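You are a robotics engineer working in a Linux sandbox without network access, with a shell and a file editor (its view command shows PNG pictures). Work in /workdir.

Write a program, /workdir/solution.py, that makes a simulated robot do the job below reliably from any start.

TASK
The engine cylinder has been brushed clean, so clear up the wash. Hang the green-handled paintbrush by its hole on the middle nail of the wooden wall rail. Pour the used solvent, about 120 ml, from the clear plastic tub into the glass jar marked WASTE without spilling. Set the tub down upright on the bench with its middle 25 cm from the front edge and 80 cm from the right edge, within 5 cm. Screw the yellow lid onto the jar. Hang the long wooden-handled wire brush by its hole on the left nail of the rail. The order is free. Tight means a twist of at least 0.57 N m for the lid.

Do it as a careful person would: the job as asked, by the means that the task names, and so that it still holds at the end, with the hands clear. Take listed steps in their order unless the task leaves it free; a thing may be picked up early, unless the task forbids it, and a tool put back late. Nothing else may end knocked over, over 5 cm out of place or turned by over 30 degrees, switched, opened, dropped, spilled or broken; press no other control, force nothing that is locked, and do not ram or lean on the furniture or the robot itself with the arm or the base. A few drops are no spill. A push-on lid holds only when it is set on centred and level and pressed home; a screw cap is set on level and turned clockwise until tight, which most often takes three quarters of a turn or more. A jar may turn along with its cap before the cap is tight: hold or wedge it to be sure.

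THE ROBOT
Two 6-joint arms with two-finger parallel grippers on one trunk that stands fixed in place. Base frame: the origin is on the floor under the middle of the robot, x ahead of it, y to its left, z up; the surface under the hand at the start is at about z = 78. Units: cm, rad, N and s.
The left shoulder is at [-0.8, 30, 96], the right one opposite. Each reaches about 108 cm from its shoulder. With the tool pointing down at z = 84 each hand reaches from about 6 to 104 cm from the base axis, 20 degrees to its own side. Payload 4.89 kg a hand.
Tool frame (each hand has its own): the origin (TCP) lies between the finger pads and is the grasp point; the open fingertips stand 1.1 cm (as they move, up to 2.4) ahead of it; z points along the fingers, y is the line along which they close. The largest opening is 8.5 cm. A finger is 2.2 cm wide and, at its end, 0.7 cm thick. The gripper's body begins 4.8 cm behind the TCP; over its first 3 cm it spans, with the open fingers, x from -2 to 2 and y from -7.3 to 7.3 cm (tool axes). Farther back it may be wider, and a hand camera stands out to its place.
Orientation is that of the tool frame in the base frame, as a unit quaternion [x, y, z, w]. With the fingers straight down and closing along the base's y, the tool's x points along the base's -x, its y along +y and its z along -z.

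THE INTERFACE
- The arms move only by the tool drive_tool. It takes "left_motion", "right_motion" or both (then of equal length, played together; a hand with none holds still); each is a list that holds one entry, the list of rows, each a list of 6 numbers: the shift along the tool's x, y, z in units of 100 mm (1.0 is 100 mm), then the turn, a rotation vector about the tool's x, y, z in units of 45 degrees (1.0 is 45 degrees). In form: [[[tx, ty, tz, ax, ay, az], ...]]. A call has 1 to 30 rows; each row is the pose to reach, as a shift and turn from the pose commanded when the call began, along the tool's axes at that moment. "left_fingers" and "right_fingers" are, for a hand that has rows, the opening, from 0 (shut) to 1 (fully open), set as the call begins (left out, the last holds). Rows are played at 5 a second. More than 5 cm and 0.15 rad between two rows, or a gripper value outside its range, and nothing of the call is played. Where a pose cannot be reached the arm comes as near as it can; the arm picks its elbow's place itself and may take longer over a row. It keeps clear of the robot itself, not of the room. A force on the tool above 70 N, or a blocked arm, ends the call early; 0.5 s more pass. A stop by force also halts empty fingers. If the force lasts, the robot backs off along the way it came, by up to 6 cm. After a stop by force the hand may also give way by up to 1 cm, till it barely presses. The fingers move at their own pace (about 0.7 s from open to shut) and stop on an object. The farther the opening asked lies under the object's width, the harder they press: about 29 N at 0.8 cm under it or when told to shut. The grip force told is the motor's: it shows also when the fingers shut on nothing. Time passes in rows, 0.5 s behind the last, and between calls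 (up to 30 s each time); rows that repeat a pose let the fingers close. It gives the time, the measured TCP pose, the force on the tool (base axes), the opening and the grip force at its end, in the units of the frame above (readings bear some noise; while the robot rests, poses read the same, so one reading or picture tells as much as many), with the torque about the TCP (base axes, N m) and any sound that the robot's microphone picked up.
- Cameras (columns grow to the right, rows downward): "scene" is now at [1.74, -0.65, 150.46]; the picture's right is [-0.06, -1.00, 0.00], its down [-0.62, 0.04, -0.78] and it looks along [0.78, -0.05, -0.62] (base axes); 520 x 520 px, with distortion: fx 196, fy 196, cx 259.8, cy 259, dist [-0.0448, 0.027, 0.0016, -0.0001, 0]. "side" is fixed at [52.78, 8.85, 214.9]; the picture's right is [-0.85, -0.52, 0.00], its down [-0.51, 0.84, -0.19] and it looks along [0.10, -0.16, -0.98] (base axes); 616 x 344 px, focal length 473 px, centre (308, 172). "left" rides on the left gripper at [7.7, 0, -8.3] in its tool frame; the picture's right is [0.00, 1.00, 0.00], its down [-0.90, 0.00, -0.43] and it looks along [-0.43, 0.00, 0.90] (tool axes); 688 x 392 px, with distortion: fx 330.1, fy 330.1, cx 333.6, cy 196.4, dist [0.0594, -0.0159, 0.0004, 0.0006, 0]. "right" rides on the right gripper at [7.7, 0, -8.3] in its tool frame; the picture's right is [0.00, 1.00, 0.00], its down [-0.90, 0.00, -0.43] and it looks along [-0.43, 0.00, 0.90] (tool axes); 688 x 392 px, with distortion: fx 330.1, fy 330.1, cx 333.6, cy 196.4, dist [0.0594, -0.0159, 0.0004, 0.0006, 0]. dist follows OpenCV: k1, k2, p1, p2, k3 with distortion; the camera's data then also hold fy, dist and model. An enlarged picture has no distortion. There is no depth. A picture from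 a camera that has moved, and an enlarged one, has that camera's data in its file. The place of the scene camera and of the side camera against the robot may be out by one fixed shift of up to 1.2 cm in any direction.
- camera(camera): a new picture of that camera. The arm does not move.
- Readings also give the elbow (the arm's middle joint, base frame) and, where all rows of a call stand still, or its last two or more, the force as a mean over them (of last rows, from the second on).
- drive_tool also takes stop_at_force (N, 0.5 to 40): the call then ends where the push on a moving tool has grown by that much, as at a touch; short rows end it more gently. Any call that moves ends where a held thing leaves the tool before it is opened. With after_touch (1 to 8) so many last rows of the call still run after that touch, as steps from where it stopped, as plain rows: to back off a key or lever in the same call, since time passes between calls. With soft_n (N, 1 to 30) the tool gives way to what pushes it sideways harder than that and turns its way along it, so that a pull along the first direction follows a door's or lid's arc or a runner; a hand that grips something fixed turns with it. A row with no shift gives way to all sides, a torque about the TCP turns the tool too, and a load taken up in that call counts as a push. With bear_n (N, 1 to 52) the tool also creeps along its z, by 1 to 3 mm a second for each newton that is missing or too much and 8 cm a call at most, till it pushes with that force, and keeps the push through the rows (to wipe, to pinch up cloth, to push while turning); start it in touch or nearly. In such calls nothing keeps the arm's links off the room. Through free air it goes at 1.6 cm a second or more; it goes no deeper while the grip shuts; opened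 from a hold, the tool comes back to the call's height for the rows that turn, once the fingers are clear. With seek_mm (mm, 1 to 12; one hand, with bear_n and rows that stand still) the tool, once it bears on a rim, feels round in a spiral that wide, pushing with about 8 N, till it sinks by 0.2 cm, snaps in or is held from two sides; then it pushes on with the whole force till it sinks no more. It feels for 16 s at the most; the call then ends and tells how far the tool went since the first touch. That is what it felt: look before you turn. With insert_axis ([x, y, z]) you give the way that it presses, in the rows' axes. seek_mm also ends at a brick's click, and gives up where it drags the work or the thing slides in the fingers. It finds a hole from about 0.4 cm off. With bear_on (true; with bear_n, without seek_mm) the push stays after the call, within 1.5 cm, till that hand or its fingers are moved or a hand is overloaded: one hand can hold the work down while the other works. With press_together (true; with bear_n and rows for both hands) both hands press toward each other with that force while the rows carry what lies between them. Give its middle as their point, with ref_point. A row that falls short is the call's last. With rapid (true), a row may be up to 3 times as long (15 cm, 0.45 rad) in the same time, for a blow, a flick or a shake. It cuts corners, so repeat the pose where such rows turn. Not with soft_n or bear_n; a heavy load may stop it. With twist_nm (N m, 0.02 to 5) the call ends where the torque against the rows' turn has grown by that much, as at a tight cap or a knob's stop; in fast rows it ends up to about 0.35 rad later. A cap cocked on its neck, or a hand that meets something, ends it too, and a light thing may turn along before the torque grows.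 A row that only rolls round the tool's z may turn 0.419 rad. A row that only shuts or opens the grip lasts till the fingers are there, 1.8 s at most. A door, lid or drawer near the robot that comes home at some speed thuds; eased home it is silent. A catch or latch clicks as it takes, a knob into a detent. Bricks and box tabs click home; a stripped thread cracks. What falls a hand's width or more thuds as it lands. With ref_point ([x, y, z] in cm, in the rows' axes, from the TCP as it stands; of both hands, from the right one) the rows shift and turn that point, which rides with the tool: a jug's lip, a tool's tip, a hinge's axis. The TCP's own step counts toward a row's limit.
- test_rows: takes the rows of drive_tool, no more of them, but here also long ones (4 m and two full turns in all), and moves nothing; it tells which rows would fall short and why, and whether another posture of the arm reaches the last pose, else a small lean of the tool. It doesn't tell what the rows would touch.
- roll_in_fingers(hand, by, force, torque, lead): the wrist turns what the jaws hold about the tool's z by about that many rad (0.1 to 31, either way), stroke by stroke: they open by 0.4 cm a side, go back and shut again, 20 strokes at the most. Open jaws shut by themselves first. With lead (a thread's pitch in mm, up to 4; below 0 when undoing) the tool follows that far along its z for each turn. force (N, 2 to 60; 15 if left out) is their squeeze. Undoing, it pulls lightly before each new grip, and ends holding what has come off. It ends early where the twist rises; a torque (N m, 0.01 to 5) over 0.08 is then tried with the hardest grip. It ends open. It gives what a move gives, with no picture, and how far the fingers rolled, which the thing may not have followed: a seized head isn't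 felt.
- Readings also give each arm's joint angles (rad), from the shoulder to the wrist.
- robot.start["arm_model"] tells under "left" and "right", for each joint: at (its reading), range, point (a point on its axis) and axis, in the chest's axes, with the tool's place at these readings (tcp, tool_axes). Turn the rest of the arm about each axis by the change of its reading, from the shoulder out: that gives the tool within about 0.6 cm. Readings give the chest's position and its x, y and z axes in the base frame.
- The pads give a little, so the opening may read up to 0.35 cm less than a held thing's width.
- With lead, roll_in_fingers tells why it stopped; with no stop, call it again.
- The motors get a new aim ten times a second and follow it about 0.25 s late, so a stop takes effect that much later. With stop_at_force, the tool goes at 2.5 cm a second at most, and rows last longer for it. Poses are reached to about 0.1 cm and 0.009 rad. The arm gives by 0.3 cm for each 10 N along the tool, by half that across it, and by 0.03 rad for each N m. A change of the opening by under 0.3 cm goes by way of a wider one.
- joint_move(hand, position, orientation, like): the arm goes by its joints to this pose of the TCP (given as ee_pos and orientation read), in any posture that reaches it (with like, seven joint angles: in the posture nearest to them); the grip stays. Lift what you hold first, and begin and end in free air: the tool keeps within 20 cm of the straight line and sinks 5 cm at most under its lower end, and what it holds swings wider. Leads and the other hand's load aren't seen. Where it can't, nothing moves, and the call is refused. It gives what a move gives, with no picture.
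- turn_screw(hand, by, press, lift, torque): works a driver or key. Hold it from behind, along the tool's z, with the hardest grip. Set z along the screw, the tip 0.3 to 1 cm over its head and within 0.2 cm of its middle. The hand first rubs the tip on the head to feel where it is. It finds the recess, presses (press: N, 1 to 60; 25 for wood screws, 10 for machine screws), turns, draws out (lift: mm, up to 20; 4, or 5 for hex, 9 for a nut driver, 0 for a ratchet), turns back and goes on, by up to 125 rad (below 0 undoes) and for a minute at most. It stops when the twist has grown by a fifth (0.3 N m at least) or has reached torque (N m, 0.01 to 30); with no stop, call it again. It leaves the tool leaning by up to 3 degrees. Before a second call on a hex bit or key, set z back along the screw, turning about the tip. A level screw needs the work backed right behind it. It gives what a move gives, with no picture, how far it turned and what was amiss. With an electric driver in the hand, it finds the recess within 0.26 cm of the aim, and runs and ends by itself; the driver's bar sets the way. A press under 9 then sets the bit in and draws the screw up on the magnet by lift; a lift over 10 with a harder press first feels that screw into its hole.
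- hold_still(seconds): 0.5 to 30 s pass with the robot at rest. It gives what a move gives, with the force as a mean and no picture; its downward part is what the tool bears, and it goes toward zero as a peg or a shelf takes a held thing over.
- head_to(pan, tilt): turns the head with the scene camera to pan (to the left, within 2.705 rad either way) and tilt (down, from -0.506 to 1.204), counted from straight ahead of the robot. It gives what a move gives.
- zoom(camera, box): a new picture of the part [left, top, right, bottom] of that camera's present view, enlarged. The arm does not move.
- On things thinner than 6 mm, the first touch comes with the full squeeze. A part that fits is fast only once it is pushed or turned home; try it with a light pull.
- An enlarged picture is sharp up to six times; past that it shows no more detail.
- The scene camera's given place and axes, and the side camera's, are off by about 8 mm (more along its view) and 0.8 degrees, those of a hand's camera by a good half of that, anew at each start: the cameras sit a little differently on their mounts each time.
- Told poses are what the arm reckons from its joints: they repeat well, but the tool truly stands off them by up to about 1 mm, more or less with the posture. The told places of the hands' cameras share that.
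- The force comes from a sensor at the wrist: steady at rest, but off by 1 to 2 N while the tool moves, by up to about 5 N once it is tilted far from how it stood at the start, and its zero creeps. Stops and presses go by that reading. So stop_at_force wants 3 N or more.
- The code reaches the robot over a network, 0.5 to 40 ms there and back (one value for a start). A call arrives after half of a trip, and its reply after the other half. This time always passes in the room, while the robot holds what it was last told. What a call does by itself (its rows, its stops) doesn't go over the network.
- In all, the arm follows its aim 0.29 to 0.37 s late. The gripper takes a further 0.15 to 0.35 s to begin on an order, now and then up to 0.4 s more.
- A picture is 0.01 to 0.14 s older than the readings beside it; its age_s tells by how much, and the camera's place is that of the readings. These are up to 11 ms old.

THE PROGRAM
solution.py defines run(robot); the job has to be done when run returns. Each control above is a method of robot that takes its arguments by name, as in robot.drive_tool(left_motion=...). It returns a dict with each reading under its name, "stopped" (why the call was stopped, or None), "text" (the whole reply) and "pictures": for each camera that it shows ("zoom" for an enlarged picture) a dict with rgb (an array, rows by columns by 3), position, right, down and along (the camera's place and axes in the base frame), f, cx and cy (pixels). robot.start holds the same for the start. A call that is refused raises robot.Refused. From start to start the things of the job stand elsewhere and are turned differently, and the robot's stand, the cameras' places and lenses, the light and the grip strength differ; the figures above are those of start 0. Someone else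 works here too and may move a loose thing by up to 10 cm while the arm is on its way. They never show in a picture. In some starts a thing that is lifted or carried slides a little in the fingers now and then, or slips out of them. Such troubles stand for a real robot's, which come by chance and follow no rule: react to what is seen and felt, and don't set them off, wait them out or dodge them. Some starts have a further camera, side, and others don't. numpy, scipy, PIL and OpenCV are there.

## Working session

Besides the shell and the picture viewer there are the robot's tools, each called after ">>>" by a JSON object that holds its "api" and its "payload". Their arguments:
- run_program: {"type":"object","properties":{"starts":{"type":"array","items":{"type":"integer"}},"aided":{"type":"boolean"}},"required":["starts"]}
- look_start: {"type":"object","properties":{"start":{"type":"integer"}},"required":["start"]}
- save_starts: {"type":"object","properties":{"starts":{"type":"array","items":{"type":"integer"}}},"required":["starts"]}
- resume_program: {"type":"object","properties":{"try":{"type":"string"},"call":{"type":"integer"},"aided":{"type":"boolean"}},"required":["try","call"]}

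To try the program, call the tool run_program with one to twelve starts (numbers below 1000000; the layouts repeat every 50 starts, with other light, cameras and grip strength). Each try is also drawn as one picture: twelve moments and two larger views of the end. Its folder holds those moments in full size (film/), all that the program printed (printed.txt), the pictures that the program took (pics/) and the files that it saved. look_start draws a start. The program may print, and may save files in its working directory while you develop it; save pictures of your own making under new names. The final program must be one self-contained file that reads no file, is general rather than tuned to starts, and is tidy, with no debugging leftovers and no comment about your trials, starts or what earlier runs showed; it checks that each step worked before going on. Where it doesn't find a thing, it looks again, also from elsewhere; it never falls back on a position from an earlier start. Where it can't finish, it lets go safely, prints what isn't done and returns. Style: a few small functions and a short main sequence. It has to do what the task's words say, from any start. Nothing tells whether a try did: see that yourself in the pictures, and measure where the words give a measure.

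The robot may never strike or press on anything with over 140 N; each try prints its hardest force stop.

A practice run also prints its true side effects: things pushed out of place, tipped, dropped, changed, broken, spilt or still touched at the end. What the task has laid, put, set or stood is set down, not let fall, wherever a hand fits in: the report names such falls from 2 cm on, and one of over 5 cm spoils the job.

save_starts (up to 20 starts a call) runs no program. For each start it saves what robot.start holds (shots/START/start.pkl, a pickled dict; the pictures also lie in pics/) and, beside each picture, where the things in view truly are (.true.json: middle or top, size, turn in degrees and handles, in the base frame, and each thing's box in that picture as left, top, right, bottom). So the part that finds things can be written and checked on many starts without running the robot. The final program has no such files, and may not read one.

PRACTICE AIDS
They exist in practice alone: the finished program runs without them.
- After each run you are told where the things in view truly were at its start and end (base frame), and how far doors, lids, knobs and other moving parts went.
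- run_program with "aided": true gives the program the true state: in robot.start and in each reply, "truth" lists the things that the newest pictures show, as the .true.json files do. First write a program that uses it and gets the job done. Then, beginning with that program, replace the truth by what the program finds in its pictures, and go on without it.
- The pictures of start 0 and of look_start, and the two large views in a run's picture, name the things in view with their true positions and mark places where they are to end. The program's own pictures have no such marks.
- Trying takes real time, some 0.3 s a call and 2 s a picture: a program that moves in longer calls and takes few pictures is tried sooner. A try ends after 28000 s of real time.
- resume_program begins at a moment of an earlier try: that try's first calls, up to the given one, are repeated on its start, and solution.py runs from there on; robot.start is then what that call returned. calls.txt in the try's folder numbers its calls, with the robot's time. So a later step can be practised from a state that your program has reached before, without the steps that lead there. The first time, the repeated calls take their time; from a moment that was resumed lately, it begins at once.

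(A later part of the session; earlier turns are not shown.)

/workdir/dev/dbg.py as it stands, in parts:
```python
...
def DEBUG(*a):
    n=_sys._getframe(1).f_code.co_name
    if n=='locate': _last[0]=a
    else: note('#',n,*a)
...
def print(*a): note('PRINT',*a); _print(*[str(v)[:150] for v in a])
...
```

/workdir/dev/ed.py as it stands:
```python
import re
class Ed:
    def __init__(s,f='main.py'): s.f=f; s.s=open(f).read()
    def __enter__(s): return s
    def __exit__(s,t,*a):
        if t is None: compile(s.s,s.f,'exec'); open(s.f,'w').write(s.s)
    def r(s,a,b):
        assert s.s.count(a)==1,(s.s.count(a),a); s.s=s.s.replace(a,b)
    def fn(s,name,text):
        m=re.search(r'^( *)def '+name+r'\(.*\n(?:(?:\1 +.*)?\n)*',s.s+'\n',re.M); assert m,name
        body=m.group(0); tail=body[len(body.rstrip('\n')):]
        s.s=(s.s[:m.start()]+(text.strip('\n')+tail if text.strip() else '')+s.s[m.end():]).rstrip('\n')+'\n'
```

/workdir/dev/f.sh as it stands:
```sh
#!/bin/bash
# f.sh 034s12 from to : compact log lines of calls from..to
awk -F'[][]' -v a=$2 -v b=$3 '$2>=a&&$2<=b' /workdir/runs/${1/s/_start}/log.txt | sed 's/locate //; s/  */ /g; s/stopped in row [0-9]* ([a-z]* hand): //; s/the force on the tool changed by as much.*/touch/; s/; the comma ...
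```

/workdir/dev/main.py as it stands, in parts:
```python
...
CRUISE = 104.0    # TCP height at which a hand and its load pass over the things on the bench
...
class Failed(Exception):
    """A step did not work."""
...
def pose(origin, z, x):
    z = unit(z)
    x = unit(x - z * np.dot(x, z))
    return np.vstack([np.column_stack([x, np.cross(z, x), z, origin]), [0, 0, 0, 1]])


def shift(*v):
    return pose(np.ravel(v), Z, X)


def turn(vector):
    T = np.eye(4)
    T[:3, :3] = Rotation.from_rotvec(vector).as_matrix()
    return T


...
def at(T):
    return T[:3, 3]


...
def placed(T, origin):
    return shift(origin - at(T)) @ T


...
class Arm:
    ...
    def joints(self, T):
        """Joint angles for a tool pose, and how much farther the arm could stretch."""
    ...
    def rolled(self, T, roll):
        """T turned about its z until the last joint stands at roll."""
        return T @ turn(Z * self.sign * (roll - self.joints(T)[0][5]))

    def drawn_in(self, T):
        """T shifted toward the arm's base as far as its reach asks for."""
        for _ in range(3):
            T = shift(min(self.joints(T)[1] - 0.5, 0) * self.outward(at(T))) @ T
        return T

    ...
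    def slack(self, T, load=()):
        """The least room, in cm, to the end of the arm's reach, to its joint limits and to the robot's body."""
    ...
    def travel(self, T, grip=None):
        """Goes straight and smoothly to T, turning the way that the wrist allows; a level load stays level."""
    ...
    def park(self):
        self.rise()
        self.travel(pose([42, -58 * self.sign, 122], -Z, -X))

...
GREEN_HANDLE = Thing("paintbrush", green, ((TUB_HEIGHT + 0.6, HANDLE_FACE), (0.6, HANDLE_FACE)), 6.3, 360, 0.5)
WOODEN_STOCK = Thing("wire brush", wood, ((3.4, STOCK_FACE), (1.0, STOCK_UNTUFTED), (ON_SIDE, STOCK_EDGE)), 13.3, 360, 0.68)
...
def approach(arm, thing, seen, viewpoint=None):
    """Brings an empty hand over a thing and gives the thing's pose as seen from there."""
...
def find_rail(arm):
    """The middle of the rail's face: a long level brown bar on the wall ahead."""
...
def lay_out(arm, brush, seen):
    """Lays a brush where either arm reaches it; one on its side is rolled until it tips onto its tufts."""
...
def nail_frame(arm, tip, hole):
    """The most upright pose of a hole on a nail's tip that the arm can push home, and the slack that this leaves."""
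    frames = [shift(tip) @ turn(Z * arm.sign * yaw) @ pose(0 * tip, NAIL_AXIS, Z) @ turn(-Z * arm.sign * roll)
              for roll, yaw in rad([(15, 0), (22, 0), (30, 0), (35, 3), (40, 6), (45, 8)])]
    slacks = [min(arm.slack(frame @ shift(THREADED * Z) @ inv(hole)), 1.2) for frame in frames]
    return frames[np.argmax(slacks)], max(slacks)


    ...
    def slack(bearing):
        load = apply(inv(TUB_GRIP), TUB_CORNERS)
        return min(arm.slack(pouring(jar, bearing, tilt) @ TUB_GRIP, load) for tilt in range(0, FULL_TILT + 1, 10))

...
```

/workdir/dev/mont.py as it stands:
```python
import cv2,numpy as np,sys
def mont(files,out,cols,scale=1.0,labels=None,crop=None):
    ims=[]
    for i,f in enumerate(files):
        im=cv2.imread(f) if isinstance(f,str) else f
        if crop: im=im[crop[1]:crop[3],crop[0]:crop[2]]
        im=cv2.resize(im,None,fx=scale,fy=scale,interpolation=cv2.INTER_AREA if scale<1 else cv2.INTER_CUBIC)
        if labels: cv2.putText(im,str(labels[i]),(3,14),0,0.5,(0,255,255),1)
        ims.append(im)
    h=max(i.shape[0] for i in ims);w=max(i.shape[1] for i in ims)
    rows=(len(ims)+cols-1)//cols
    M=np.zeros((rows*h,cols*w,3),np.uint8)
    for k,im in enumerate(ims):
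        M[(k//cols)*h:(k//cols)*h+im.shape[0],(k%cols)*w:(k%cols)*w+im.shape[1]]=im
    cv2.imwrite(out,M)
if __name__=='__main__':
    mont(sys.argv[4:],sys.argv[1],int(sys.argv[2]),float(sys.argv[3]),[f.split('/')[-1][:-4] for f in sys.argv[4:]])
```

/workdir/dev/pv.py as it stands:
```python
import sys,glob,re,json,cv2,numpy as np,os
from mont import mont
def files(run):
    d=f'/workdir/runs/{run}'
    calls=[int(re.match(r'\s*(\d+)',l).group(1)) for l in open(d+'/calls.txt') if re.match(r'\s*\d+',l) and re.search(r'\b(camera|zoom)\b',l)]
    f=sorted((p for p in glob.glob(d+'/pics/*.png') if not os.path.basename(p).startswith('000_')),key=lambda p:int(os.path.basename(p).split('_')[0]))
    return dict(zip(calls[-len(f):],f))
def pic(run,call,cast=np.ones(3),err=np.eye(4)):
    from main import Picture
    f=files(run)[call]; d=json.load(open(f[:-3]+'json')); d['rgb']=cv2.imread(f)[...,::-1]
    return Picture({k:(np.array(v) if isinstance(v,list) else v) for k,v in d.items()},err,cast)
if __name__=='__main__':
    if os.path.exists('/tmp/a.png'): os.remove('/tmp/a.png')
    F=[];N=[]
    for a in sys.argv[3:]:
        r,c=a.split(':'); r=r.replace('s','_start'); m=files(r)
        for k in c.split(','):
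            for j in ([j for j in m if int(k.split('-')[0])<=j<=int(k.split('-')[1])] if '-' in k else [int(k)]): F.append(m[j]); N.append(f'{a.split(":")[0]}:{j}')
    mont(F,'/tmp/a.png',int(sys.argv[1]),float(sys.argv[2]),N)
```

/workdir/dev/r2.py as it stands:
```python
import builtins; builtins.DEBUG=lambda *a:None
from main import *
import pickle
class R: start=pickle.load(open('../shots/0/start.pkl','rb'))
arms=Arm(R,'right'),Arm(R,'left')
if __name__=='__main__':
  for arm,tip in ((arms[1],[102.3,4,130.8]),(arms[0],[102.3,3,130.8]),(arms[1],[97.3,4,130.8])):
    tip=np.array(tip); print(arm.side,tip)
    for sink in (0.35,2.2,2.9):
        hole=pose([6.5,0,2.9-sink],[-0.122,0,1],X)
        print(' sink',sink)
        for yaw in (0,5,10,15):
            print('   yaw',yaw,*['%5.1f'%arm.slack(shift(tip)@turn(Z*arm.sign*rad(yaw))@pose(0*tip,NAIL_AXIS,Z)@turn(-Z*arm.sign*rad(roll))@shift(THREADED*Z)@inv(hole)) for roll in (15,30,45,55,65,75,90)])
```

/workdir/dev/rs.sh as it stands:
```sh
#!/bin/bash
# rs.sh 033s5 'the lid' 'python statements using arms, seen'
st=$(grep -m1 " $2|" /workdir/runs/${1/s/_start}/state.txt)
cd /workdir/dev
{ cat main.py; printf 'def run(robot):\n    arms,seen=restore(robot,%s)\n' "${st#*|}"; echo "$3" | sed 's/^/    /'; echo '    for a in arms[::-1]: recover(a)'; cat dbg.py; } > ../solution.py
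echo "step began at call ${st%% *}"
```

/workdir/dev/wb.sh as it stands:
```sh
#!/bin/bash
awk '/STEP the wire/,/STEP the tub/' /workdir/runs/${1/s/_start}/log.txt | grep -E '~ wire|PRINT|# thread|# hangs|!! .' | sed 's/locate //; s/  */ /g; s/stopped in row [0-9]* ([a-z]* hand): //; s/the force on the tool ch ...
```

>>> {"api": "run_program", "payload": {"starts": [153,162,163,165,166,167,168,169,170,171,172,173]}}

```text
start 153: the program ran to its end; ended at 1214 s after 501 calls; force stops 0; side effects: none; picture: runs/045_start153/film.png
truly, at the start (base frame, cm): pale bristled brush middle [84.3, -7.4, 84.1], turned 54.0 degrees; middle nail top [104.5, 13.0, 130.4], turned -90.0 degrees; wash tub middle [89.7, -7.8, 80.7], turned -144.0 degrees; waste jar middle [51.8, -26.9, 84.9], turned 26.0 degrees; wash bench top [67.3, 15.0, 78.0], turned -90.0 degrees; wire brush middle [68.5, 42.2, 80.0], turned -106.0 degrees; left nail top [104.5, 24.0, 130.4], turned -90.0 degrees
truly, at the end (base frame, cm): pale bristled brush middle [104.7, 12.9, 122.8], turned -178.0 degrees; middle nail top [104.5, 13.0, 130.4], turned -90.0 degrees; wash tub middle [51.9, 14.5, 80.7], turned 179.0 degrees; waste jar middle [51.9, -26.8, 84.9], turned 22.0 degrees; wash bench top [67.3, 15.0, 78.0], turned -90.0 degrees; wire brush middle [69.0, 38.9, 79.4], turned -62.0 degrees; left nail top [104.5, 24.0, 130.4], turned -90.0 degrees; vice jaw middle [26.9, -54.0, 85.0], slid to 0.0 (shut 0.0, open 8.0); lid middle [51.9, -26.8, 91.4], turned -16.0 degrees
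truly, parts that move: vice jaw slides from 0 (shut) to 80 (open) mm: 0 at the start, 0 to 0 on the way, 0 at the end; vice screw bar turns from 0 (shut) to 200 (open) degrees: 0 at the start, 0 to 0 on the way, 0 at the end; degreaser spray trigger turns from 0 (shut) to 20 (open) degrees: -0 at the start, -0 to -0 on the way, -0 at the end
Trouble with the paintbrush: the fingers met something on their way down
Trouble with the paintbrush: the left arm did not get through (stopped in row 12 (left hand): the held thing left the tool; the commanded pose is now 
Trouble with the paintbrush: the left arm did not get through (stopped in row 9 (left hand): the held thing left the tool; the commanded pose is now t
Trouble with the wire brush: the left arm did not get through (stopped in row 22 (left hand): the held thing left the tool; the commanded pose is now 
Trouble with the wire brush: it lies on its side
Trouble with the wire brush: it lies on its side
Trouble with the wire brush: it lies on its side
Trouble with the wire brush: it lies on its side
Trouble with the wire brush: it lies on its side
Trouble with the wire brush: it lies on its side
Trouble with the wire brush: it lies on its side
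Trouble with the wire brush: it lies on its side
Trouble with the wire brush: it lies on its side
Not done: hanging the wire brush

start 162: the program ran to its end; ended at 737 s after 331 calls; force stops 0; side effects: none; picture: runs/045_start162/film.png
truly, at the start (base frame, cm): pale bristled brush middle [84.3, -27.4, 84.1], turned 54.0 degrees; middle nail top [104.5, -7.0, 130.4], turned -90.0 degrees; wash tub middle [89.7, -27.8, 80.7], turned -144.0 degrees; waste jar middle [55.9, -47.4, 84.9], turned -81.0 degrees; wash bench top [67.3, -5.0, 78.0], turned -90.0 degrees; wire brush middle [68.8, 27.3, 80.0], turned -7.0 degrees; left nail top [104.5, 4.0, 130.4], turned -90.0 degrees
truly, at the end (base frame, cm): pale bristled brush middle [104.6, -7.0, 122.8], turned -170.0 degrees; middle nail top [104.5, -7.0, 130.4], turned -90.0 degrees; wash tub middle [51.9, -4.8, 80.7], turned -180.0 degrees; waste jar middle [55.9, -47.2, 84.9], turned -87.0 degrees; wash bench top [67.3, -5.0, 78.0], turned -90.0 degrees; wire brush middle [105.9, 3.9, 117.5], turned -169.0 degrees; left nail top [104.5, 4.0, 130.4], turned -90.0 degrees; lid middle [55.9, -47.2, 91.4], turned -54.0 degrees; vice jaw middle [27.0, -74.0, 85.0], slid to 0.0 (shut 0.0, open 8.0)
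truly, parts that move: parts scale tare button slides from 0 (shut) to 2 (open) mm: -0 at the start, -0 to -0 on the way, -0 at the end; vice jaw slides from 0 (shut) to 80 (open) mm: 0 at the start, 0 to 0 on the way, 0 at the end; vice screw bar turns from 0 (shut) to 200 (open) degrees: 0 at the start, 0 to 0 on the way, 0 at the end
Trouble with the lid: the right arm did not get through (stopped in row 13 (right hand): the held thing left the tool; the commanded pose is now the m
Trouble with the lid: it lay upside down
The wash is cleared up.

start 163: the program ran to its end; ended at 1067 s after 459 calls; force stops 0; side effects: none; picture: runs/045_start163/film.png
truly, at the start (base frame, cm): pale bristled brush middle [84.3, -27.4, 84.1], turned 54.0 degrees; middle nail top [104.5, -7.0, 130.4], turned -90.0 degrees; wash tub middle [89.7, -27.8, 80.7], turned -144.0 degrees; waste jar middle [60.0, -25.5, 84.9], turned -174.0 degrees; wash bench top [67.2, -5.0, 78.0], turned -90.0 degrees; wire brush middle [61.9, 25.5, 80.0], turned 86.0 degrees; left nail top [104.5, 4.0, 130.4], turned -90.0 degrees
truly, at the end (base frame, cm): pale bristled brush middle [104.5, -7.0, 122.8], turned -173.0 degrees; middle nail top [104.5, -7.0, 130.4], turned -90.0 degrees; wash tub middle [51.9, -4.9, 80.7], turned 180.0 degrees; waste jar middle [59.5, -25.4, 84.9], turned -170.0 degrees; wash bench top [67.2, -5.0, 78.0], turned -90.0 degrees; wire brush middle [62.3, 25.4, 79.4], turned 98.0 degrees; left nail top [104.5, 4.0, 130.4], turned -90.0 degrees; vice jaw middle [26.9, -74.0, 85.0], slid to 0.0 (shut 0.0, open 8.0)
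truly, parts that move: parts scale tare button slides from 0 (shut) to 2 (open) mm: -0 at the start, -0 to -0 on the way, -0 at the end; vice jaw slides from 0 (shut) to 80 (open) mm: 0 at the start, 0 to 0 on the way, 0 at the end
Trouble with the wire brush: the left arm did not get through (stopped in row 9 (left hand): the held thing left the tool; the commanded pose is now t
Trouble with the wire brush: it lies on its side
Trouble with the wire brush: it lies on its side
Trouble with the wire brush: it lies on its side
Trouble with the wire brush: it lies on its side
Trouble with the wire brush: it lies on its side
Trouble with the wire brush: it lies on its side
Trouble with the wire brush: it lies on its side
Trouble with the wire brush: it lies on its side
Trouble with the wire brush: it lies on its side
Not done: hanging the wire brush

start 165: the program ran to its end; ended at 642 s after 307 calls; force stops 0; side effects: none; picture: runs/045_start165/film.png
truly, at the start (base frame, cm): pale bristled brush middle [84.3, -22.4, 84.1], turned 54.0 degrees; middle nail top [104.5, -2.0, 130.4], turned -90.0 degrees; wash tub middle [89.7, -22.8, 80.7], turned -144.0 degrees; waste jar middle [65.7, -21.1, 84.9], turned 177.0 degrees; wash bench top [67.2, 0.0, 78.0], turned -90.0 degrees; wire brush middle [57.2, 23.2, 80.0], turned 27.0 degrees; left nail top [104.5, 9.0, 130.4], turned -90.0 degrees
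truly, at the end (base frame, cm): pale bristled brush middle [104.6, -2.1, 122.8], turned -172.0 degrees; middle nail top [104.5, -2.0, 130.4], turned -90.0 degrees; wash tub middle [51.7, -0.4, 80.7], turned 180.0 degrees; waste jar middle [65.8, -21.4, 84.9], turned 159.0 degrees; wash bench top [67.2, 0.0, 78.0], turned -90.0 degrees; wire brush middle [105.1, 9.0, 117.7], turned 176.0 degrees; left nail top [104.5, 9.0, 130.4], turned -90.0 degrees; vice jaw middle [26.9, -69.0, 85.0], slid to 0.0 (shut 0.0, open 8.0)
truly, parts that move: parts scale tare button slides from 0 (shut) to 2 (open) mm: -0 at the start, -0 to -0 on the way, -0 at the end; vice jaw slides from 0 (shut) to 80 (open) mm: 0 at the start, 0 to 0 on the way, 0 at the end; top spares chest drawer slides from 0 (shut) to 315 (open) mm: 0 at the start, 0 to 0 on the way, 0 at the end
The wash is cleared up.

start 166: the program ran to its end; ended at 605 s after 272 calls; force stops 0; side effects: none; picture: runs/045_start166/film.png
truly, at the start (base frame, cm): pale bristled brush middle [79.3, -27.4, 84.1], turned 54.0 degrees; middle nail top [99.5, -7.0, 130.4], turned -90.0 degrees; wash tub middle [84.7, -27.8, 80.7], turned -144.0 degrees; waste jar middle [44.2, -44.6, 84.9], turned 175.0 degrees; wash bench top [62.2, -5.0, 78.0], turned -90.0 degrees; wire brush middle [47.9, 14.2, 80.0], turned 25.0 degrees; left nail top [99.5, 4.0, 130.4], turned -90.0 degrees
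truly, at the end (base frame, cm): pale bristled brush middle [99.6, -7.1, 122.8], turned -173.0 degrees; middle nail top [99.5, -7.0, 130.4], turned -90.0 degrees; wash tub middle [47.1, -5.1, 80.7], turned -180.0 degrees; waste jar middle [43.8, -44.5, 84.9], turned 164.0 degrees; wash bench top [62.2, -5.0, 78.0], turned -90.0 degrees; wire brush middle [100.0, 4.1, 117.7], turned 178.0 degrees; left nail top [99.5, 4.0, 130.4], turned -90.0 degrees; lid middle [43.8, -44.5, 91.4], turned 18.0 degrees
truly, parts that move: parts scale tare button slides from 0 (shut) to 2 (open) mm: -0 at the start, -0 to -0 on the way, -0 at the end; vice jaw slides from 0 (shut) to 80 (open) mm: 0 at the start, 0 to 0 on the way, 0 at the end; top spares chest drawer slides from 0 (shut) to 315 (open) mm: 0 at the start, 0 to 0 on the way, 0 at the end; vice screw bar turns from 0 (shut) to 200 (open) degrees: 0 at the start, 0 to 0 on the way, 0 at the end
The wash is cleared up.

start 167: the program ran to its end; ended at 617 s after 283 calls; force stops 0; side effects: none; picture: runs/045_start167/film.png
truly, at the start (base frame, cm): pale bristled brush middle [84.3, -22.4, 84.1], turned 54.0 degrees; middle nail top [104.5, -2.0, 130.4], turned -90.0 degrees; wash tub middle [89.7, -22.8, 80.7], turned -144.0 degrees; waste jar middle [57.2, -42.3, 84.9], turned -174.0 degrees; wash bench top [67.2, 0.0, 78.0], turned -90.0 degrees; wire brush middle [42.1, 27.6, 80.0], turned -34.0 degrees; left nail top [104.5, 9.0, 130.4], turned -90.0 degrees
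truly, at the end (base frame, cm): pale bristled brush middle [104.9, -1.9, 122.7], turned 167.0 degrees; middle nail top [104.5, -2.0, 130.4], turned -90.0 degrees; wash tub middle [51.8, 0.2, 80.7], turned 180.0 degrees; waste jar middle [57.1, -42.3, 84.9], turned -179.0 degrees; wash bench top [67.2, 0.0, 78.0], turned -90.0 degrees; wire brush middle [105.2, 9.0, 117.7], turned -177.0 degrees; left nail top [104.5, 9.0, 130.4], turned -90.0 degrees; lid middle [57.1, -42.3, 91.4], turned -15.0 degrees; vice jaw middle [26.9, -69.0, 85.0], slid to 0.0 (shut 0.0, open 8.0)
truly, parts that move: parts scale tare button slides from 0 (shut) to 2 (open) mm: -0 at the start, -0 to -0 on the way, -0 at the end; vice jaw slides from 0 (shut) to 80 (open) mm: 0 at the start, 0 to 0 on the way, 0 at the end; top spares chest drawer slides from 0 (shut) to 315 (open) mm: 0 at the start, 0 to 0 on the way, 0 at the end; second spares chest drawer slides from 0 (shut) to 315 (open) mm: 0 at the start, 0 to 0 on the way, 0 at the end; vice screw bar turns from 0 (shut) to 200 (open) degrees: 0 at the start, 0 to 0 on the way, 0 at the end
The wash is cleared up.

start 168: the program ran to its end; ended at 1557 s after 671 calls; force stops 0; side effects: spilled 16 ml or g; something was spilt; picture: runs/045_start168/film.png
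truly, at the start (base frame, cm): pale bristled brush middle [79.3, -17.4, 84.1], turned 54.0 degrees; middle nail top [99.5, 3.0, 130.4], turned -90.0 degrees; wash tub middle [84.7, -17.8, 80.7], turned -144.0 degrees; waste jar middle [60.8, -35.6, 84.9], turned -84.0 degrees; wash bench top [62.3, 5.0, 78.0], turned -90.0 degrees; wire brush middle [44.2, 19.9, 80.0], turned 177.0 degrees; left nail top [99.5, 14.0, 130.4], turned -90.0 degrees
truly, at the end (base frame, cm): pale bristled brush middle [99.6, 3.1, 122.8], turned 175.0 degrees; middle nail top [99.5, 3.0, 130.4], turned -90.0 degrees; wash tub middle [47.0, 5.4, 80.7], turned -180.0 degrees; waste jar middle [61.0, -35.6, 84.9], turned -93.0 degrees; wash bench top [62.3, 5.0, 78.0], turned -90.0 degrees; wire brush middle [36.2, 45.1, 79.4], turned -31.0 degrees; left nail top [99.5, 14.0, 130.4], turned -90.0 degrees; lid middle [61.0, -35.6, 91.4], turned -18.0 degrees; vice jaw middle [21.9, -64.0, 85.0], slid to 0.0 (shut 0.0, open 8.0)
truly, parts that move: parts scale tare button slides from 0 (shut) to 2 (open) mm: -0 at the start, -0 to -0 on the way, -0 at the end; vice jaw slides from 0 (shut) to 80 (open) mm: 0 at the start, 0 to 0 on the way, 0 at the end
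Trouble with the wire brush: the left arm did not get through (stopped in row 27 (left hand): the held thing left the tool; the commanded pose is now 
Trouble with the wire brush: the left arm did not get through (stopped in row 10 (left hand): the held thing left the tool; the commanded pose is now 
Trouble with the wire brush: the wire brush is nowhere to be seen
Trouble with the wire brush: the wire brush is nowhere to be seen
Trouble with the wire brush: the wire brush is nowhere to be seen
Trouble with the wire brush: the wire brush is nowhere to be seen
Trouble with the wire brush: the wire brush is nowhere to be seen
Trouble with the wire brush: the wire brush is nowhere to be seen
Trouble with the wire brush: the wire brush is nowhere to be seen
Trouble with the wire brush: the wire brush is nowhere to be seen
Trouble with the tub: the right arm did not get through (stopped in row 2 (right hand): the held thing left the tool; the commanded pose is now the me
Not done: hanging the wire brush

start 169: the program ran to its end; ended at 656 s after 298 calls; force stops 0; side effects: none; picture: runs/045_start169/film.png
truly, at the start (base frame, cm): pale bristled brush middle [84.3, -22.4, 84.1], turned 54.0 degrees; middle nail top [104.5, -2.0, 130.4], turned -90.0 degrees; wash tub middle [89.7, -22.8, 80.7], turned -144.0 degrees; waste jar middle [64.6, -38.6, 84.9], turned -146.0 degrees; wash bench top [67.2, 0.0, 78.0], turned -90.0 degrees; wire brush middle [56.2, 34.1, 80.0], turned -62.0 degrees; left nail top [104.5, 9.0, 130.4], turned -90.0 degrees
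truly, at the end (base frame, cm): pale bristled brush middle [104.4, -2.1, 122.8], turned -168.0 degrees; middle nail top [104.5, -2.0, 130.4], turned -90.0 degrees; wash tub middle [51.8, 0.2, 80.7], turned 180.0 degrees; waste jar middle [64.8, -38.9, 84.9], turned -157.0 degrees; wash bench top [67.2, 0.0, 78.0], turned -90.0 degrees; wire brush middle [105.0, 8.8, 117.7], turned -172.0 degrees; left nail top [104.5, 9.0, 130.4], turned -90.0 degrees; vice jaw middle [26.9, -69.0, 85.0], slid to 0.0 (shut 0.0, open 8.0); lid middle [64.8, -38.9, 91.4], turned -18.0 degrees
truly, parts that move: parts scale tare button slides from 0 (shut) to 2 (open) mm: -0 at the start, -0 to -0 on the way, -0 at the end; vice jaw slides from 0 (shut) to 80 (open) mm: 0 at the start, 0 to 0 on the way, 0 at the end; top spares chest drawer slides from 0 (shut) to 315 (open) mm: 0 at the start, 0 to 0 on the way, 0 at the end
The wash is cleared up.

start 170: the program ran to its end; ended at 618 s after 271 calls; force stops 0; side effects: none; picture: runs/045_start170/film.png
truly, at the start (base frame, cm): pale bristled brush middle [79.3, -27.4, 84.1], turned 54.0 degrees; middle nail top [99.5, -7.0, 130.4], turned -90.0 degrees; wash tub middle [84.7, -27.8, 80.7], turned -144.0 degrees; waste jar middle [42.6, -45.6, 84.9], turned 138.0 degrees; wash bench top [62.2, -5.0, 78.0], turned -90.0 degrees; wire brush middle [53.7, 13.0, 80.0], turned -160.0 degrees; left nail top [99.5, 4.0, 130.4], turned -90.0 degrees
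truly, at the end (base frame, cm): pale bristled brush middle [99.5, -6.9, 122.8], turned 168.0 degrees; middle nail top [99.5, -7.0, 130.4], turned -90.0 degrees; wash tub middle [46.5, -4.9, 80.7], turned 180.0 degrees; waste jar middle [42.3, -45.5, 84.9], turned 131.0 degrees; wash bench top [62.2, -5.0, 78.0], turned -90.0 degrees; wire brush middle [100.1, 3.9, 117.7], turned -175.0 degrees; left nail top [99.5, 4.0, 130.4], turned -90.0 degrees; lid middle [42.3, -45.5, 91.4], turned 18.0 degrees
truly, parts that move: parts scale tare button slides from 0 (shut) to 2 (open) mm: -0 at the start, -0 to -0 on the way, -0 at the end; vice jaw slides from 0 (shut) to 80 (open) mm: 0 at the start, 0 to 0 on the way, 0 at the end; vice screw bar turns from 0 (shut) to 200 (open) degrees: 0 at the start, 0 to 0 on the way, 0 at the end
The wash is cleared up.

start 171: the program ran to its end; ended at 640 s after 291 calls; force stops 0; side effects: none; picture: runs/045_start171/film.png
truly, at the start (base frame, cm): pale bristled brush middle [79.3, -22.4, 84.1], turned 54.0 degrees; middle nail top [99.5, -2.0, 130.4], turned -90.0 degrees; wash tub middle [84.7, -22.8, 80.7], turned -144.0 degrees; waste jar middle [53.1, -42.9, 84.9], turned 100.0 degrees; wash bench top [62.2, 0.0, 78.0], turned -90.0 degrees; wire brush middle [60.9, 1.3, 80.0], turned 82.0 degrees; left nail top [99.5, 9.0, 130.4], turned -90.0 degrees
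truly, at the end (base frame, cm): pale bristled brush middle [99.6, -1.9, 122.8], turned 168.0 degrees; middle nail top [99.5, -2.0, 130.4], turned -90.0 degrees; wash tub middle [46.8, 0.1, 80.7], turned 180.0 degrees; waste jar middle [53.4, -43.0, 84.9], turned 94.0 degrees; wash bench top [62.2, 0.0, 78.0], turned -90.0 degrees; wire brush middle [100.2, 9.0, 117.7], turned -179.0 degrees; left nail top [99.5, 9.0, 130.4], turned -90.0 degrees; lid middle [53.4, -43.0, 91.4], turned -22.0 degrees; vice jaw middle [21.9, -69.0, 85.0], slid to 0.0 (shut 0.0, open 8.0)
truly, parts that move: parts scale tare button slides from 0 (shut) to 2 (open) mm: -0 at the start, -0 to -0 on the way, -0 at the end; vice jaw slides from 0 (shut) to 80 (open) mm: 0 at the start, 0 to 0 on the way, 0 at the end
The wash is cleared up.

start 172: the program ran to its end; ended at 692 s after 312 calls; force stops 0; side effects: none; picture: runs/045_start172/film.png
truly, at the start (base frame, cm): pale bristled brush middle [79.3, -22.4, 84.1], turned 54.0 degrees; middle nail top [99.5, -2.0, 130.4], turned -90.0 degrees; wash tub middle [84.7, -22.8, 80.7], turned -144.0 degrees; waste jar middle [67.5, -4.2, 84.9], turned 47.0 degrees; wash bench top [62.2, 0.0, 78.0], turned -90.0 degrees; wire brush middle [57.0, 34.3, 80.0], turned -28.0 degrees; left nail top [99.5, 9.0, 130.4], turned -90.0 degrees
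truly, at the end (base frame, cm): pale bristled brush middle [99.4, -2.1, 122.8], turned -174.0 degrees; middle nail top [99.5, -2.0, 130.4], turned -90.0 degrees; wash tub middle [47.3, -0.1, 80.7], turned 180.0 degrees; waste jar middle [67.5, -4.2, 84.9], turned 29.0 degrees; wash bench top [62.2, 0.0, 78.0], turned -90.0 degrees; wire brush middle [99.9, 8.9, 117.7], turned -176.0 degrees; left nail top [99.5, 9.0, 130.4], turned -90.0 degrees; vice jaw middle [21.9, -69.0, 85.0], slid to 0.0 (shut 0.0, open 8.0)
truly, parts that move: parts scale tare button slides from 0 (shut) to 2 (open) mm: -0 at the start, -0 to -0 on the way, -0 at the end; vice jaw slides from 0 (shut) to 80 (open) mm: 0 at the start, 0 to 0 on the way, 0 at the end; top spares chest drawer slides from 0 (shut) to 315 (open) mm: 0 at the start, 0 to 0 on the way, 0 at the end
The wash is cleared up.

start 173: the program ran to its end; ended at 730 s after 320 calls; force stops 0; side effects: none; picture: runs/045_start173/film.png
truly, at the start (base frame, cm): pale bristled brush middle [79.3, -22.4, 84.1], turned 54.0 degrees; middle nail top [99.5, -2.0, 130.4], turned -90.0 degrees; wash tub middle [84.7, -22.8, 80.7], turned -144.0 degrees; waste jar middle [50.5, -42.6, 84.9], turned -173.0 degrees; wash bench top [62.2, 0.0, 78.0], turned -90.0 degrees; wire brush middle [45.0, 17.4, 80.0], turned -9.0 degrees; left nail top [99.5, 9.0, 130.4], turned -90.0 degrees
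truly, at the end (base frame, cm): pale bristled brush middle [98.9, -2.0, 122.9], turned 172.0 degrees; middle nail top [99.5, -2.0, 130.4], turned -90.0 degrees; wash tub middle [46.6, 0.0, 80.7], turned -179.0 degrees; waste jar middle [50.6, -42.6, 84.9], turned -180.0 degrees; wash bench top [62.2, 0.0, 78.0], turned -90.0 degrees; wire brush middle [99.0, 8.9, 117.8], turned -25.0 degrees; left nail top [99.5, 9.0, 130.4], turned -90.0 degrees; lid middle [50.6, -42.6, 91.4], turned -25.0 degrees; vice jaw middle [21.9, -69.0, 85.0], slid to 0.0 (shut 0.0, open 8.0)
truly, parts that move: parts scale tare button slides from 0 (shut) to 2 (open) mm: -0 at the start, -0 to -0 on the way, -0 at the end; vice jaw slides from 0 (shut) to 80 (open) mm: 0 at the start, 0 to 0 on the way, 0 at the end; top spares chest drawer slides from 0 (shut) to 315 (open) mm: 0 at the start, 0 to 0 on the way, 0 at the end; vice screw bar turns from 0 (shut) to 200 (open) degrees: 0 at the start, 0 to 0 on the way, 0 at the end
Trouble with the wire brush: the left arm did not get through (stopped in row 7 (left hand): the held thing left the tool; the commanded pose is now t
The wash is cleared up.
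```

```bash
cd /workdir/dev; for s in 153 163 168; do echo == $s; awk '/STEP the wire/,/STEP the tub/' ../runs/045_start$s/log.txt | grep -E 'locate|!! .' | head -$([ $s = 168 ] && echo 16 || echo 8) | sed 's/locate wire brush//; s/  */ /g; s/; the commanded.*//' | cut -c1-150; done; echo; awk '/STEP the tub/,/PRINT/' ../runs/045_start168/log.txt | tail -16 | sed 's/  */ /g; s/; the commanded.*//' | cut -c1-170; grep '# tighten' ../runs/045_*/log.txt | awk '{print substr($1,13,8), $4, $(NF-2), $(NF-1), $NF}'
```

```text
== 153
[208] 13 c 0.79 ok [68.38 42.12 81.4 ] err 0.79 0.70 0.43
[211] 13 c 0.89 ok [68.49 42.28 81.4 ] err 0.89 0.74 0.44
[219] . l 30 t 548.20 [66.46, 35.28, 120.87] F [-0.1, 0.7, -0.3] Mz -0.02 gap 0.00 26.80 !! heard: thud, thud, thud stopped in row 22 (left hand): the
[232] 13 c 0.80 ok [67.93 38.89 79. ] err 0.72 0.80 0.79
[235] 13 c 0.82 ok [67.95 38.98 79. ] err 0.75 0.82 0.74
[238] 13 c 0.88 ok [67.89 38.65 79.5 ] err 0.56 0.70 0.88
[251] 13 c 0.82 ok [68.49 38.1 79. ] err 0.75 0.82 0.74
[253] 13 c 0.82 ok [67.93 38.96 79. ] err 0.74 0.82 0.75
== 163
[120] 13 c 0.77 ok [61.88 25.06 81.4 ] err 0.77 0.70 0.44
[123] 13 c 0.85 ok [62.01 25.07 81.4 ] err 0.85 0.74 0.40
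[128] . l 9 t 301.00 [61.76, 20.61, 84.67] F [-0.3, 1.0, -0.7] Mz 0.00 gap 0.00 19.70 !! stopped in row 9 (left hand): the held thing left the tool
[145] 13 c 0.82 ok [61.6 25.48 79. ] err 0.75 0.82 0.73
[148] 13 c 0.81 ok [59.92 37.49 79. ] err 0.76 0.81 0.71
[151] 13 c 0.81 ok [59.97 37.32 79. ] err 0.76 0.81 0.71
[154] 13 c 0.69 ok [60.37 33.9 79. ] err 0.35 0.69 0.60
[158] 13 c 0.72 ok [61.33 26.77 79.5 ] err 0.42 0.68 0.72
== 168
[115] 13 c 0.83 ok [44.44 19.78 81.4 ] err 0.83 0.75 0.43
[119] 13 c 0.91 ok [44.69 19.84 81.4 ] err 0.91 0.75 0.44
[127] . l 30 t 307.60 [60.76, 28.05, 116.64] F [-0.5, -1.0, 0.1] Mz 0.02 gap 0.00 24.90 !! heard: thud stopped in row 27 (left hand): the held thing l
[141] 13 c 0.08 NONE [41.49 5.84 81.4 ] err 0.08 0.07 0.04
[144] 45 c 0.69 ok [52.67 -9.47 81.4 ] err 0.69 0.64 0.43
[147] 13 c 0.84 ok [53.17 -9.72 81.4 ] err 0.84 0.77 0.45
[151] 13 c 0.90 ok [53.36 -9.69 81.4 ] err 0.90 0.75 0.44
[160] . l 19 t 400.30 [61.85, 27.63, 117.5] F [-0.5, 1.4, -0.1] Mz 0.00 gap 0.00 24.60 !! heard: thud stopped in row 10 (left hand): the held thing le
[174] 13 c 0.53 NONE [ 66.61 -19.38 79. ] err 0.41 0.53 0.18
[177] 45 c 0.64 ok [ 79.8 -12.47 79. ] err 0.59 0.64 0.34
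[180] 13 c 0.63 NONE [ 79.86 -12.44 79. ] err 0.56 0.63 0.33
[183] 45 c 0.61 ok [ 79.78 -12.42 79. ] err 0.60 0.61 0.35
[186] 13 c 0.62 NONE [ 79.89 -12.42 79. ] err 0.55 0.62 0.34
[189] 45 c 0.60 ok [ 79.75 -12.5 79. ] err 0.56 0.60 0.33
[192] 13 c 0.62 NONE [ 79.89 -12.42 79. ] err 0.55 0.62 0.33
[195] 45 c 0.64 ok [ 79.89 -12.5 79. ] err 0.60 0.64 0.35

[529] . r 3 t 1275.60 [39.06, -29.94, 120.0] F [-0.2, 0.1, -0.5] Mz 0.02 gap 8.53 0.10
[530] locate tub 45 c 0.57 ok [ 84.35 -17.68 83.5 ] err 
[531] . r 21 t 1280.80 [76.75, -19.61, 111.26] F [-0.2, -1.1, -0.8] Mz 0.05 gap 8.53 0.00
[532] . r 3 t 1281.90 [76.75, -19.51, 111.16] F [-0.1, -0.9, -0.7] Mz 0.05 gap 8.53 0.00
[533] locate tub 13 c 0.73 ok [ 84.59 -17.76 83.5 ] err 
[534] . r 28 t 1288.50 [78.94, -22.02, 104.04] F [0.2, -0.6, -0.6] Mz 0.04 gap 8.53 0.10
[535] . r 7 t 1290.50 [78.94, -22.01, 94.44] F [-0.4, -0.8, -0.8] Mz 0.05 gap 8.53 0.10
[536] locate tub 13 c 0.58 ok [ 84.75 -17.75 83.5 ] err 
[537] . r 7 t 1292.80 [79.16, -22.0, 89.49] F [-0.3, -0.7, -0.7] Mz 0.04 gap 3.19 0.00
[538] . r 17 t 1296.80 [79.12, -21.99, 82.38] F [0.1, -0.8, -0.3] Mz 0.05 gap 3.19 0.10
[539] . r 1 t 1297.50 [79.12, -21.99, 82.4] F [0.0, -1.0, -0.5] Mz 0.04 gap 3.19 0.20
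[540] . r 4 t 1299.50 [79.11, -21.99, 82.39] F [0.1, -1.2, -0.6] Mz 0.05 gap 0.27 26.10
[541] . r 9 t 1301.90 [79.04, -21.97, 85.45] F [-0.4, -0.3, 0.8] Mz 0.04 gap 0.27 26.40
[542] . r 12 t 1304.90 [78.96, -22.0, 103.92] F [-0.2, -0.7, -2.0] Mz 0.03 gap 0.32 26.60
[543] . r 19 t 1305.90 [78.94, -22.02, 104.02] F [-0.2, -0.9, -0.9] Mz 0.03 gap 0.00 24.90 !! stopped in row 2 (right hand): the held thing left the tool
[543] PRINT Trouble with the tub: the right arm did not get through (stopped in row 2 (right hand): the held thing left the tool
start153 4.68 0.63 0.68 0.82]
start162 4.68 0.76 0.8 ]
start163 4.76 0.74 0.61 0.45]
start165 4.92 0.63 0.65 0.72]
start166 4.64 0.69 0.74 0.83]
start167 4.64 0.69 0.73 0.83]
start168 4.72 0.72 0.77 0.78]
start169 4.84 0.63 0.75 0.88]
start170 4.64 0.71 0.77 0.82]
start171 4.84 0.77 0.8 ]
start172 4.68 0.39 0.39 0.39]
start172 0.24 0.74 0.8 ]
start173 4.68 0.72 0.76 0.84]
```

```bash
cd /workdir/dev; python3 pv.py 3 0.66 045s153:232,235,238 045s163:145,148,158 045s168:174,177,180
```

```text
(no output)
```

View /tmp/a.png

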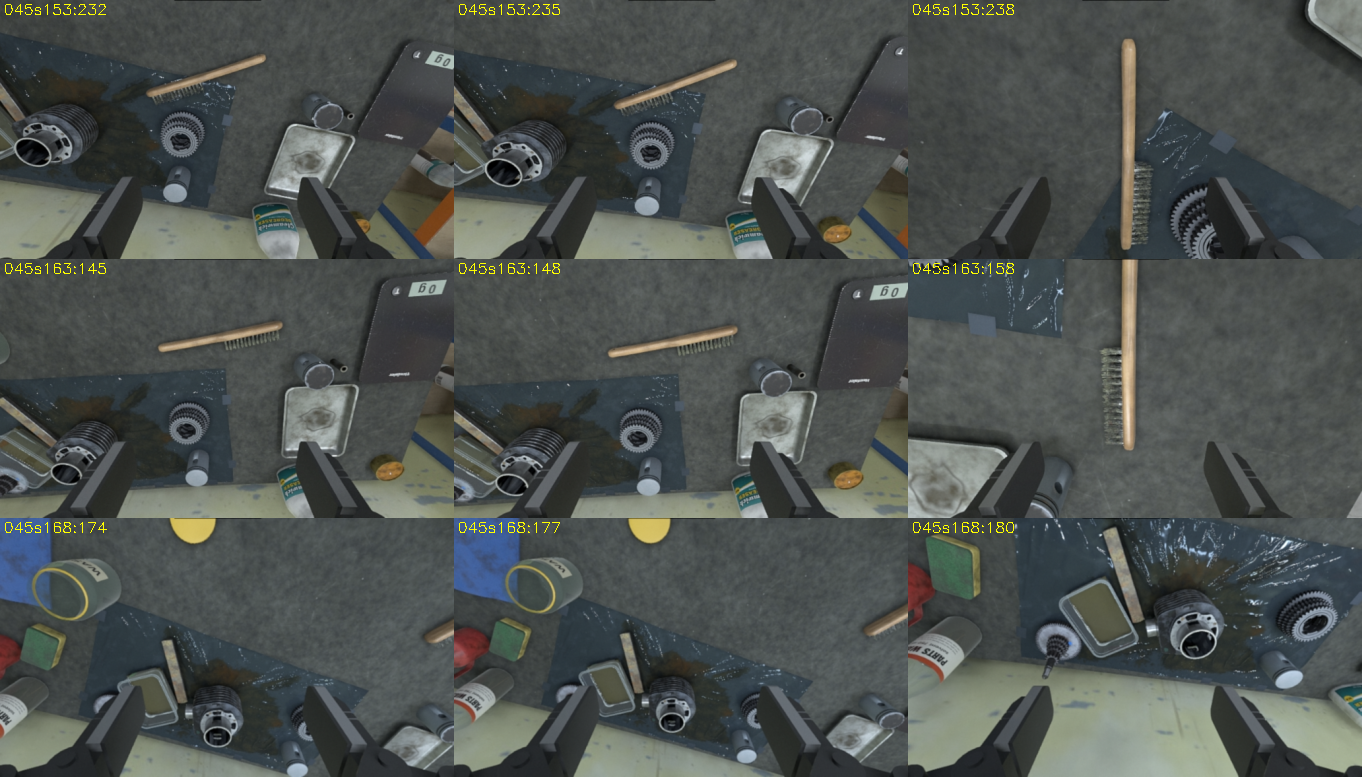

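```bash
cd /workdir/dev; grep -H 'locate wire' ../runs/03[5-9]*/log.txt ../runs/04*/log.txt | grep ' ok ' | grep -E '79\. +\]' | grep -v -E '045_start(153|163|168)' | sed 's/..\/runs\///; s/_start/s/; s/\/log.txt//; s/locate wire brush//; s/  */ /g' | cut -c1-120 | head -20
```

```text
042s150:[54] 45 c 0.59 ok [58.52 74.91 79. ] err 0.48 0.59 0.35
042s155:[140] 13 c 0.76 ok [56.56 31.09 79. ] err 0.61 0.76 0.39
043s152:[313] 13 c 0.87 ok [43.09 40.01 79.5 ] err [ 0.59 0.91 -179. ] 0.62 0.75 0.87
043s152:[316] 13 c 0.87 ok [43.02 40. 79.5 ] err [ 0.52 0.9 -179. ] 0.62 0.74 0.87
045s173:[156] 45 c 0.72 ok [76.82 4.53 79. ] err 0.57 0.72 0.47
045s173:[159] 13 c 0.79 ok [77.21 4.49 79. ] err 0.63 0.79 0.47
045s173:[162] 13 c 0.83 ok [77.34 4.46 79. ] err 0.60 0.83 0.43
```

```bash
cd /workdir/dev; sed -n 1,25p t10.py; ./f.sh 042s155 125 146 | grep -v '\. [lr] .*[0-9]$'; python3 pv.py 3 0.66 042s150:54 042s155:140 045s173:156,159,162
```

```text
import builtins
_l=[None]
def D(*a): _l[0]=a
builtins.DEBUG=D
from main import *
from pv import pic,files
import re,glob,sys
np.set_printoptions(precision=2,suppress=True,linewidth=200)
def cal(run,i):
    st=[l for l in open(f'/workdir/runs/{run}/state.txt')][-1]
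    m,c=eval(st.split('|')[1])[1][i]; return np.array(c),np.array(m)
if __name__=='__main__':
  for d in sorted(glob.glob('/workdir/runs/033_start*')):
    run=d.split('/')[-1]; n=0
    for l in open(d+'/log.txt'):
        m=re.match(r'\[(\d+)\] locate wire brush (\d+) c (\S+) (\S+) \[(.*?)\] err(.*)',l)
        if not m: continue
        n+=1
        if n>2 and (run[9:],int(m[1])) not in [('65',161),('65',167),('99',188),('99',191),('86',141),('86',154)]: continue
        P=pic(run,int(m[1]),*cal(run,1)); near=np.array(m[5].split(),float)
        r=locate(P,WOODEN_STOCK,near,int(m[2])); c,T,cs=_l[0]
        ex=''
        if on_side(T): Q,s=find_tufts(P,T); ex=(round(np.degrees(rotvec(Q)[2])),s)
        print(run[9:],m[1],m[2],m[3],'->',np.array(cs),at(T)-near*[1,1,0],ex)
[132] # sight 0.74 1.05
[134] # sight 0.80 1.07
[135] # hangs 0.00
[140] wire brush 13 c 0.76 ok [56.56 31.09 79. ] err 0.61 0.76 0.39
[143] wire brush 13 c 0.83 ok [55.23 31.3 81.4 ] err 0.83 0.74 0.43
[146] wire brush 13 c 0.82 ok [55.23 31.3 81.4 ] err 0.82 0.74 0.43
```

View /tmp/a.png

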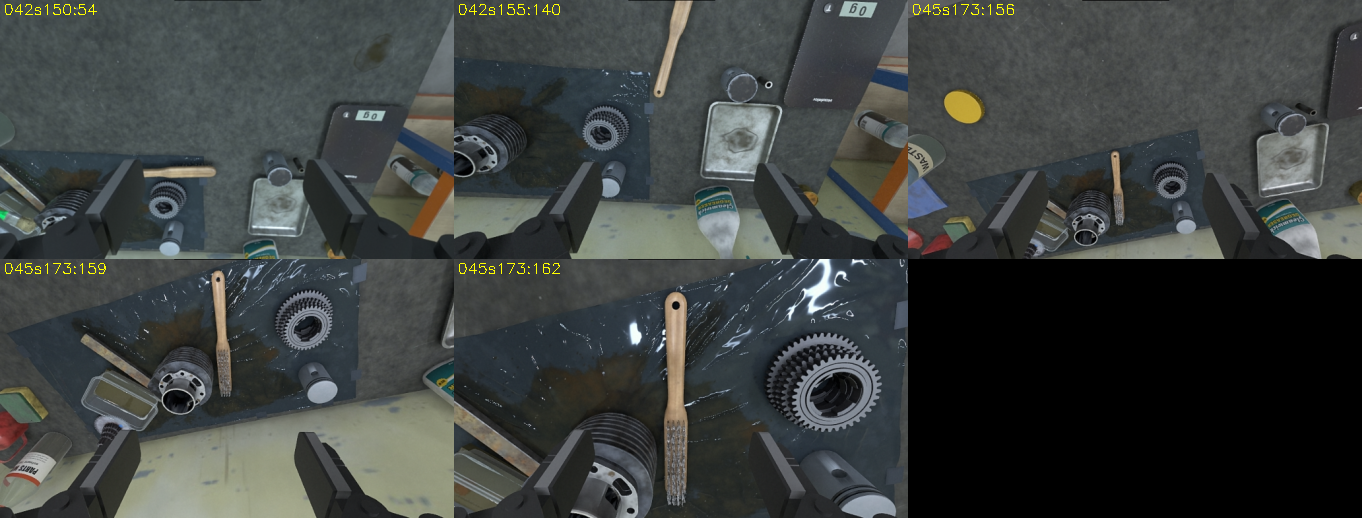

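```bash
cd /workdir/dev; python3 - <<'E'
from ed import Ed
with Ed() as e:
    e.r('''def on_side(place):''','''def lengthwise(arm, thing, place):
    """A pose that looks down along the whole length of a brush, which shows best on which face it lies."""
    views = [place @ turn(Z * angle) @ pose([thing.size - 3, 0, thing.size + 15], -Z, X) for angle in (0, np.pi)]
    return arm.drawn_in(max(views, key=lambda T: min(arm.slack(T), 3) - 0.1 * abs(arm.joints(T)[0][5])))


def find_brush(arms, thing, seen):
    """Looks for a brush with one hand, then the other; gives the arm that is over it."""
    for arm in sorted(arms, key=lambda arm: arm.sign * seen[thing][1, 3]) if thing in seen else arms:
        try:
            if arm.sign * approach(arm, thing, seen, lambda place: lengthwise(arm, thing, place))[1, 3] < 12:
                return arm
        except Failed as trouble:
            print(f"With the {arm.side} hand: {trouble}")
        arm.park()
    raise Failed(f"the {thing.name} is not to be found within reach")


def on_side(place):''')
    e.r('''    if on_side(place):
        raise Failed("it lies on its side")
''','''    if on_side(place):
        lay_out(arm, brush, seen)
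        raise Failed("it lay on its side")
''')
    e.r('''    near = min(arms, key=lambda arm: arm.sign * seen[brush.thing][1, 3])
    place = approach(near, brush.thing, seen)
''','''    near, place = find_brush(arms, brush.thing, seen), seen[brush.thing]
''')
    e.r('''    arm.travel(placed(arm.aim, [62, tip[1] - 15 * arm.sign, CRUISE + 14]))
''','''    roll = arm.joints(nail_frame(arm, tip, hole)[0] @ inv(hole))[0][5]
    arm.travel(arm.rolled(pose([60, tip[1] - 15 * arm.sign, CRUISE], -Z, X), roll))
''')
    e.r('''    approach(right, GREEN_HANDLE, seen)
''','')
    e.r('''    approach(left, WOODEN_STOCK, seen)
    seen["rail"] = find_rail(left)
    DEBUG(seen["rail"], seen["tub's place"])
    left.park()
''','''    seen["rail"] = find_rail(left)
    DEBUG(seen["rail"], seen["tub's place"])
    find_brush(arms[::-1], WOODEN_STOCK, seen).park()
''')
    e.r("and finds the rail, the brushes, the jar and the tub's place","and finds the lid, the jar, the tub's place, the rail and the wire brush")
    e.r("13.3, 360, 0.68)","13.3, 360, 0.7)")
E
python3 - <<'E'
from r2 import *
for arm,th,p,yaw in ((arms[0],GREEN_HANDLE,(77.2,-25,84.1),234),(arms[0],GREEN_HANDLE,(82.2,-10,84.1),234),(arms[1],WOODEN_STOCK,(36,45,79.5),-31),(arms[1],WOODEN_STOCK,(77,4.5,79),180),(arms[1],WOODEN_STOCK,(36.8,20.7,81.4),147),(arms[1],WOODEN_STOCK,(30,35,81.4),90)):
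    T=lengthwise(arm,th,shift(p)@turn(Z*rad(yaw))); print(at(T).round(1),T[:3,0].round(2),round(arm.slack(T),1))
E
cat main.py dbg.py > ../solution.py; python3 -m py_compile ../solution.py
```

```text
[ 75.3 -27.7 105.4] [-0.59 -0.81  0.  ] 9.6
[ 80.3 -12.7 105.4] [-0.59 -0.81  0.  ] 5.2
[ 44.8  39.7 107.8] [ 0.86 -0.52  0.  ] 14.8
[ 66.7   4.5 107.3] [-1.  0.  0.] 11.9
[ 28.2  26.3 109.7] [-0.84  0.54  0.  ] 2.8
[ 30.   24.7 109.7] [-0. -1.  0.] 8.0
```

```bash
cd /workdir/dev; ./rs.sh 045s168 'the wire brush' "[recover(a) for a in arms]; seen[WOODEN_STOCK]=shift(53,-10,81.4); attempt('the wire brush',hang,arms,seen,WIRE_BRUSH)"; sed -n '160,161p' ../runs/045_start168/calls.txt | cut -c1-200
```

```text
step began at call 105
160 400.3 s drive_tool
161 401.9 s drive_tool
```

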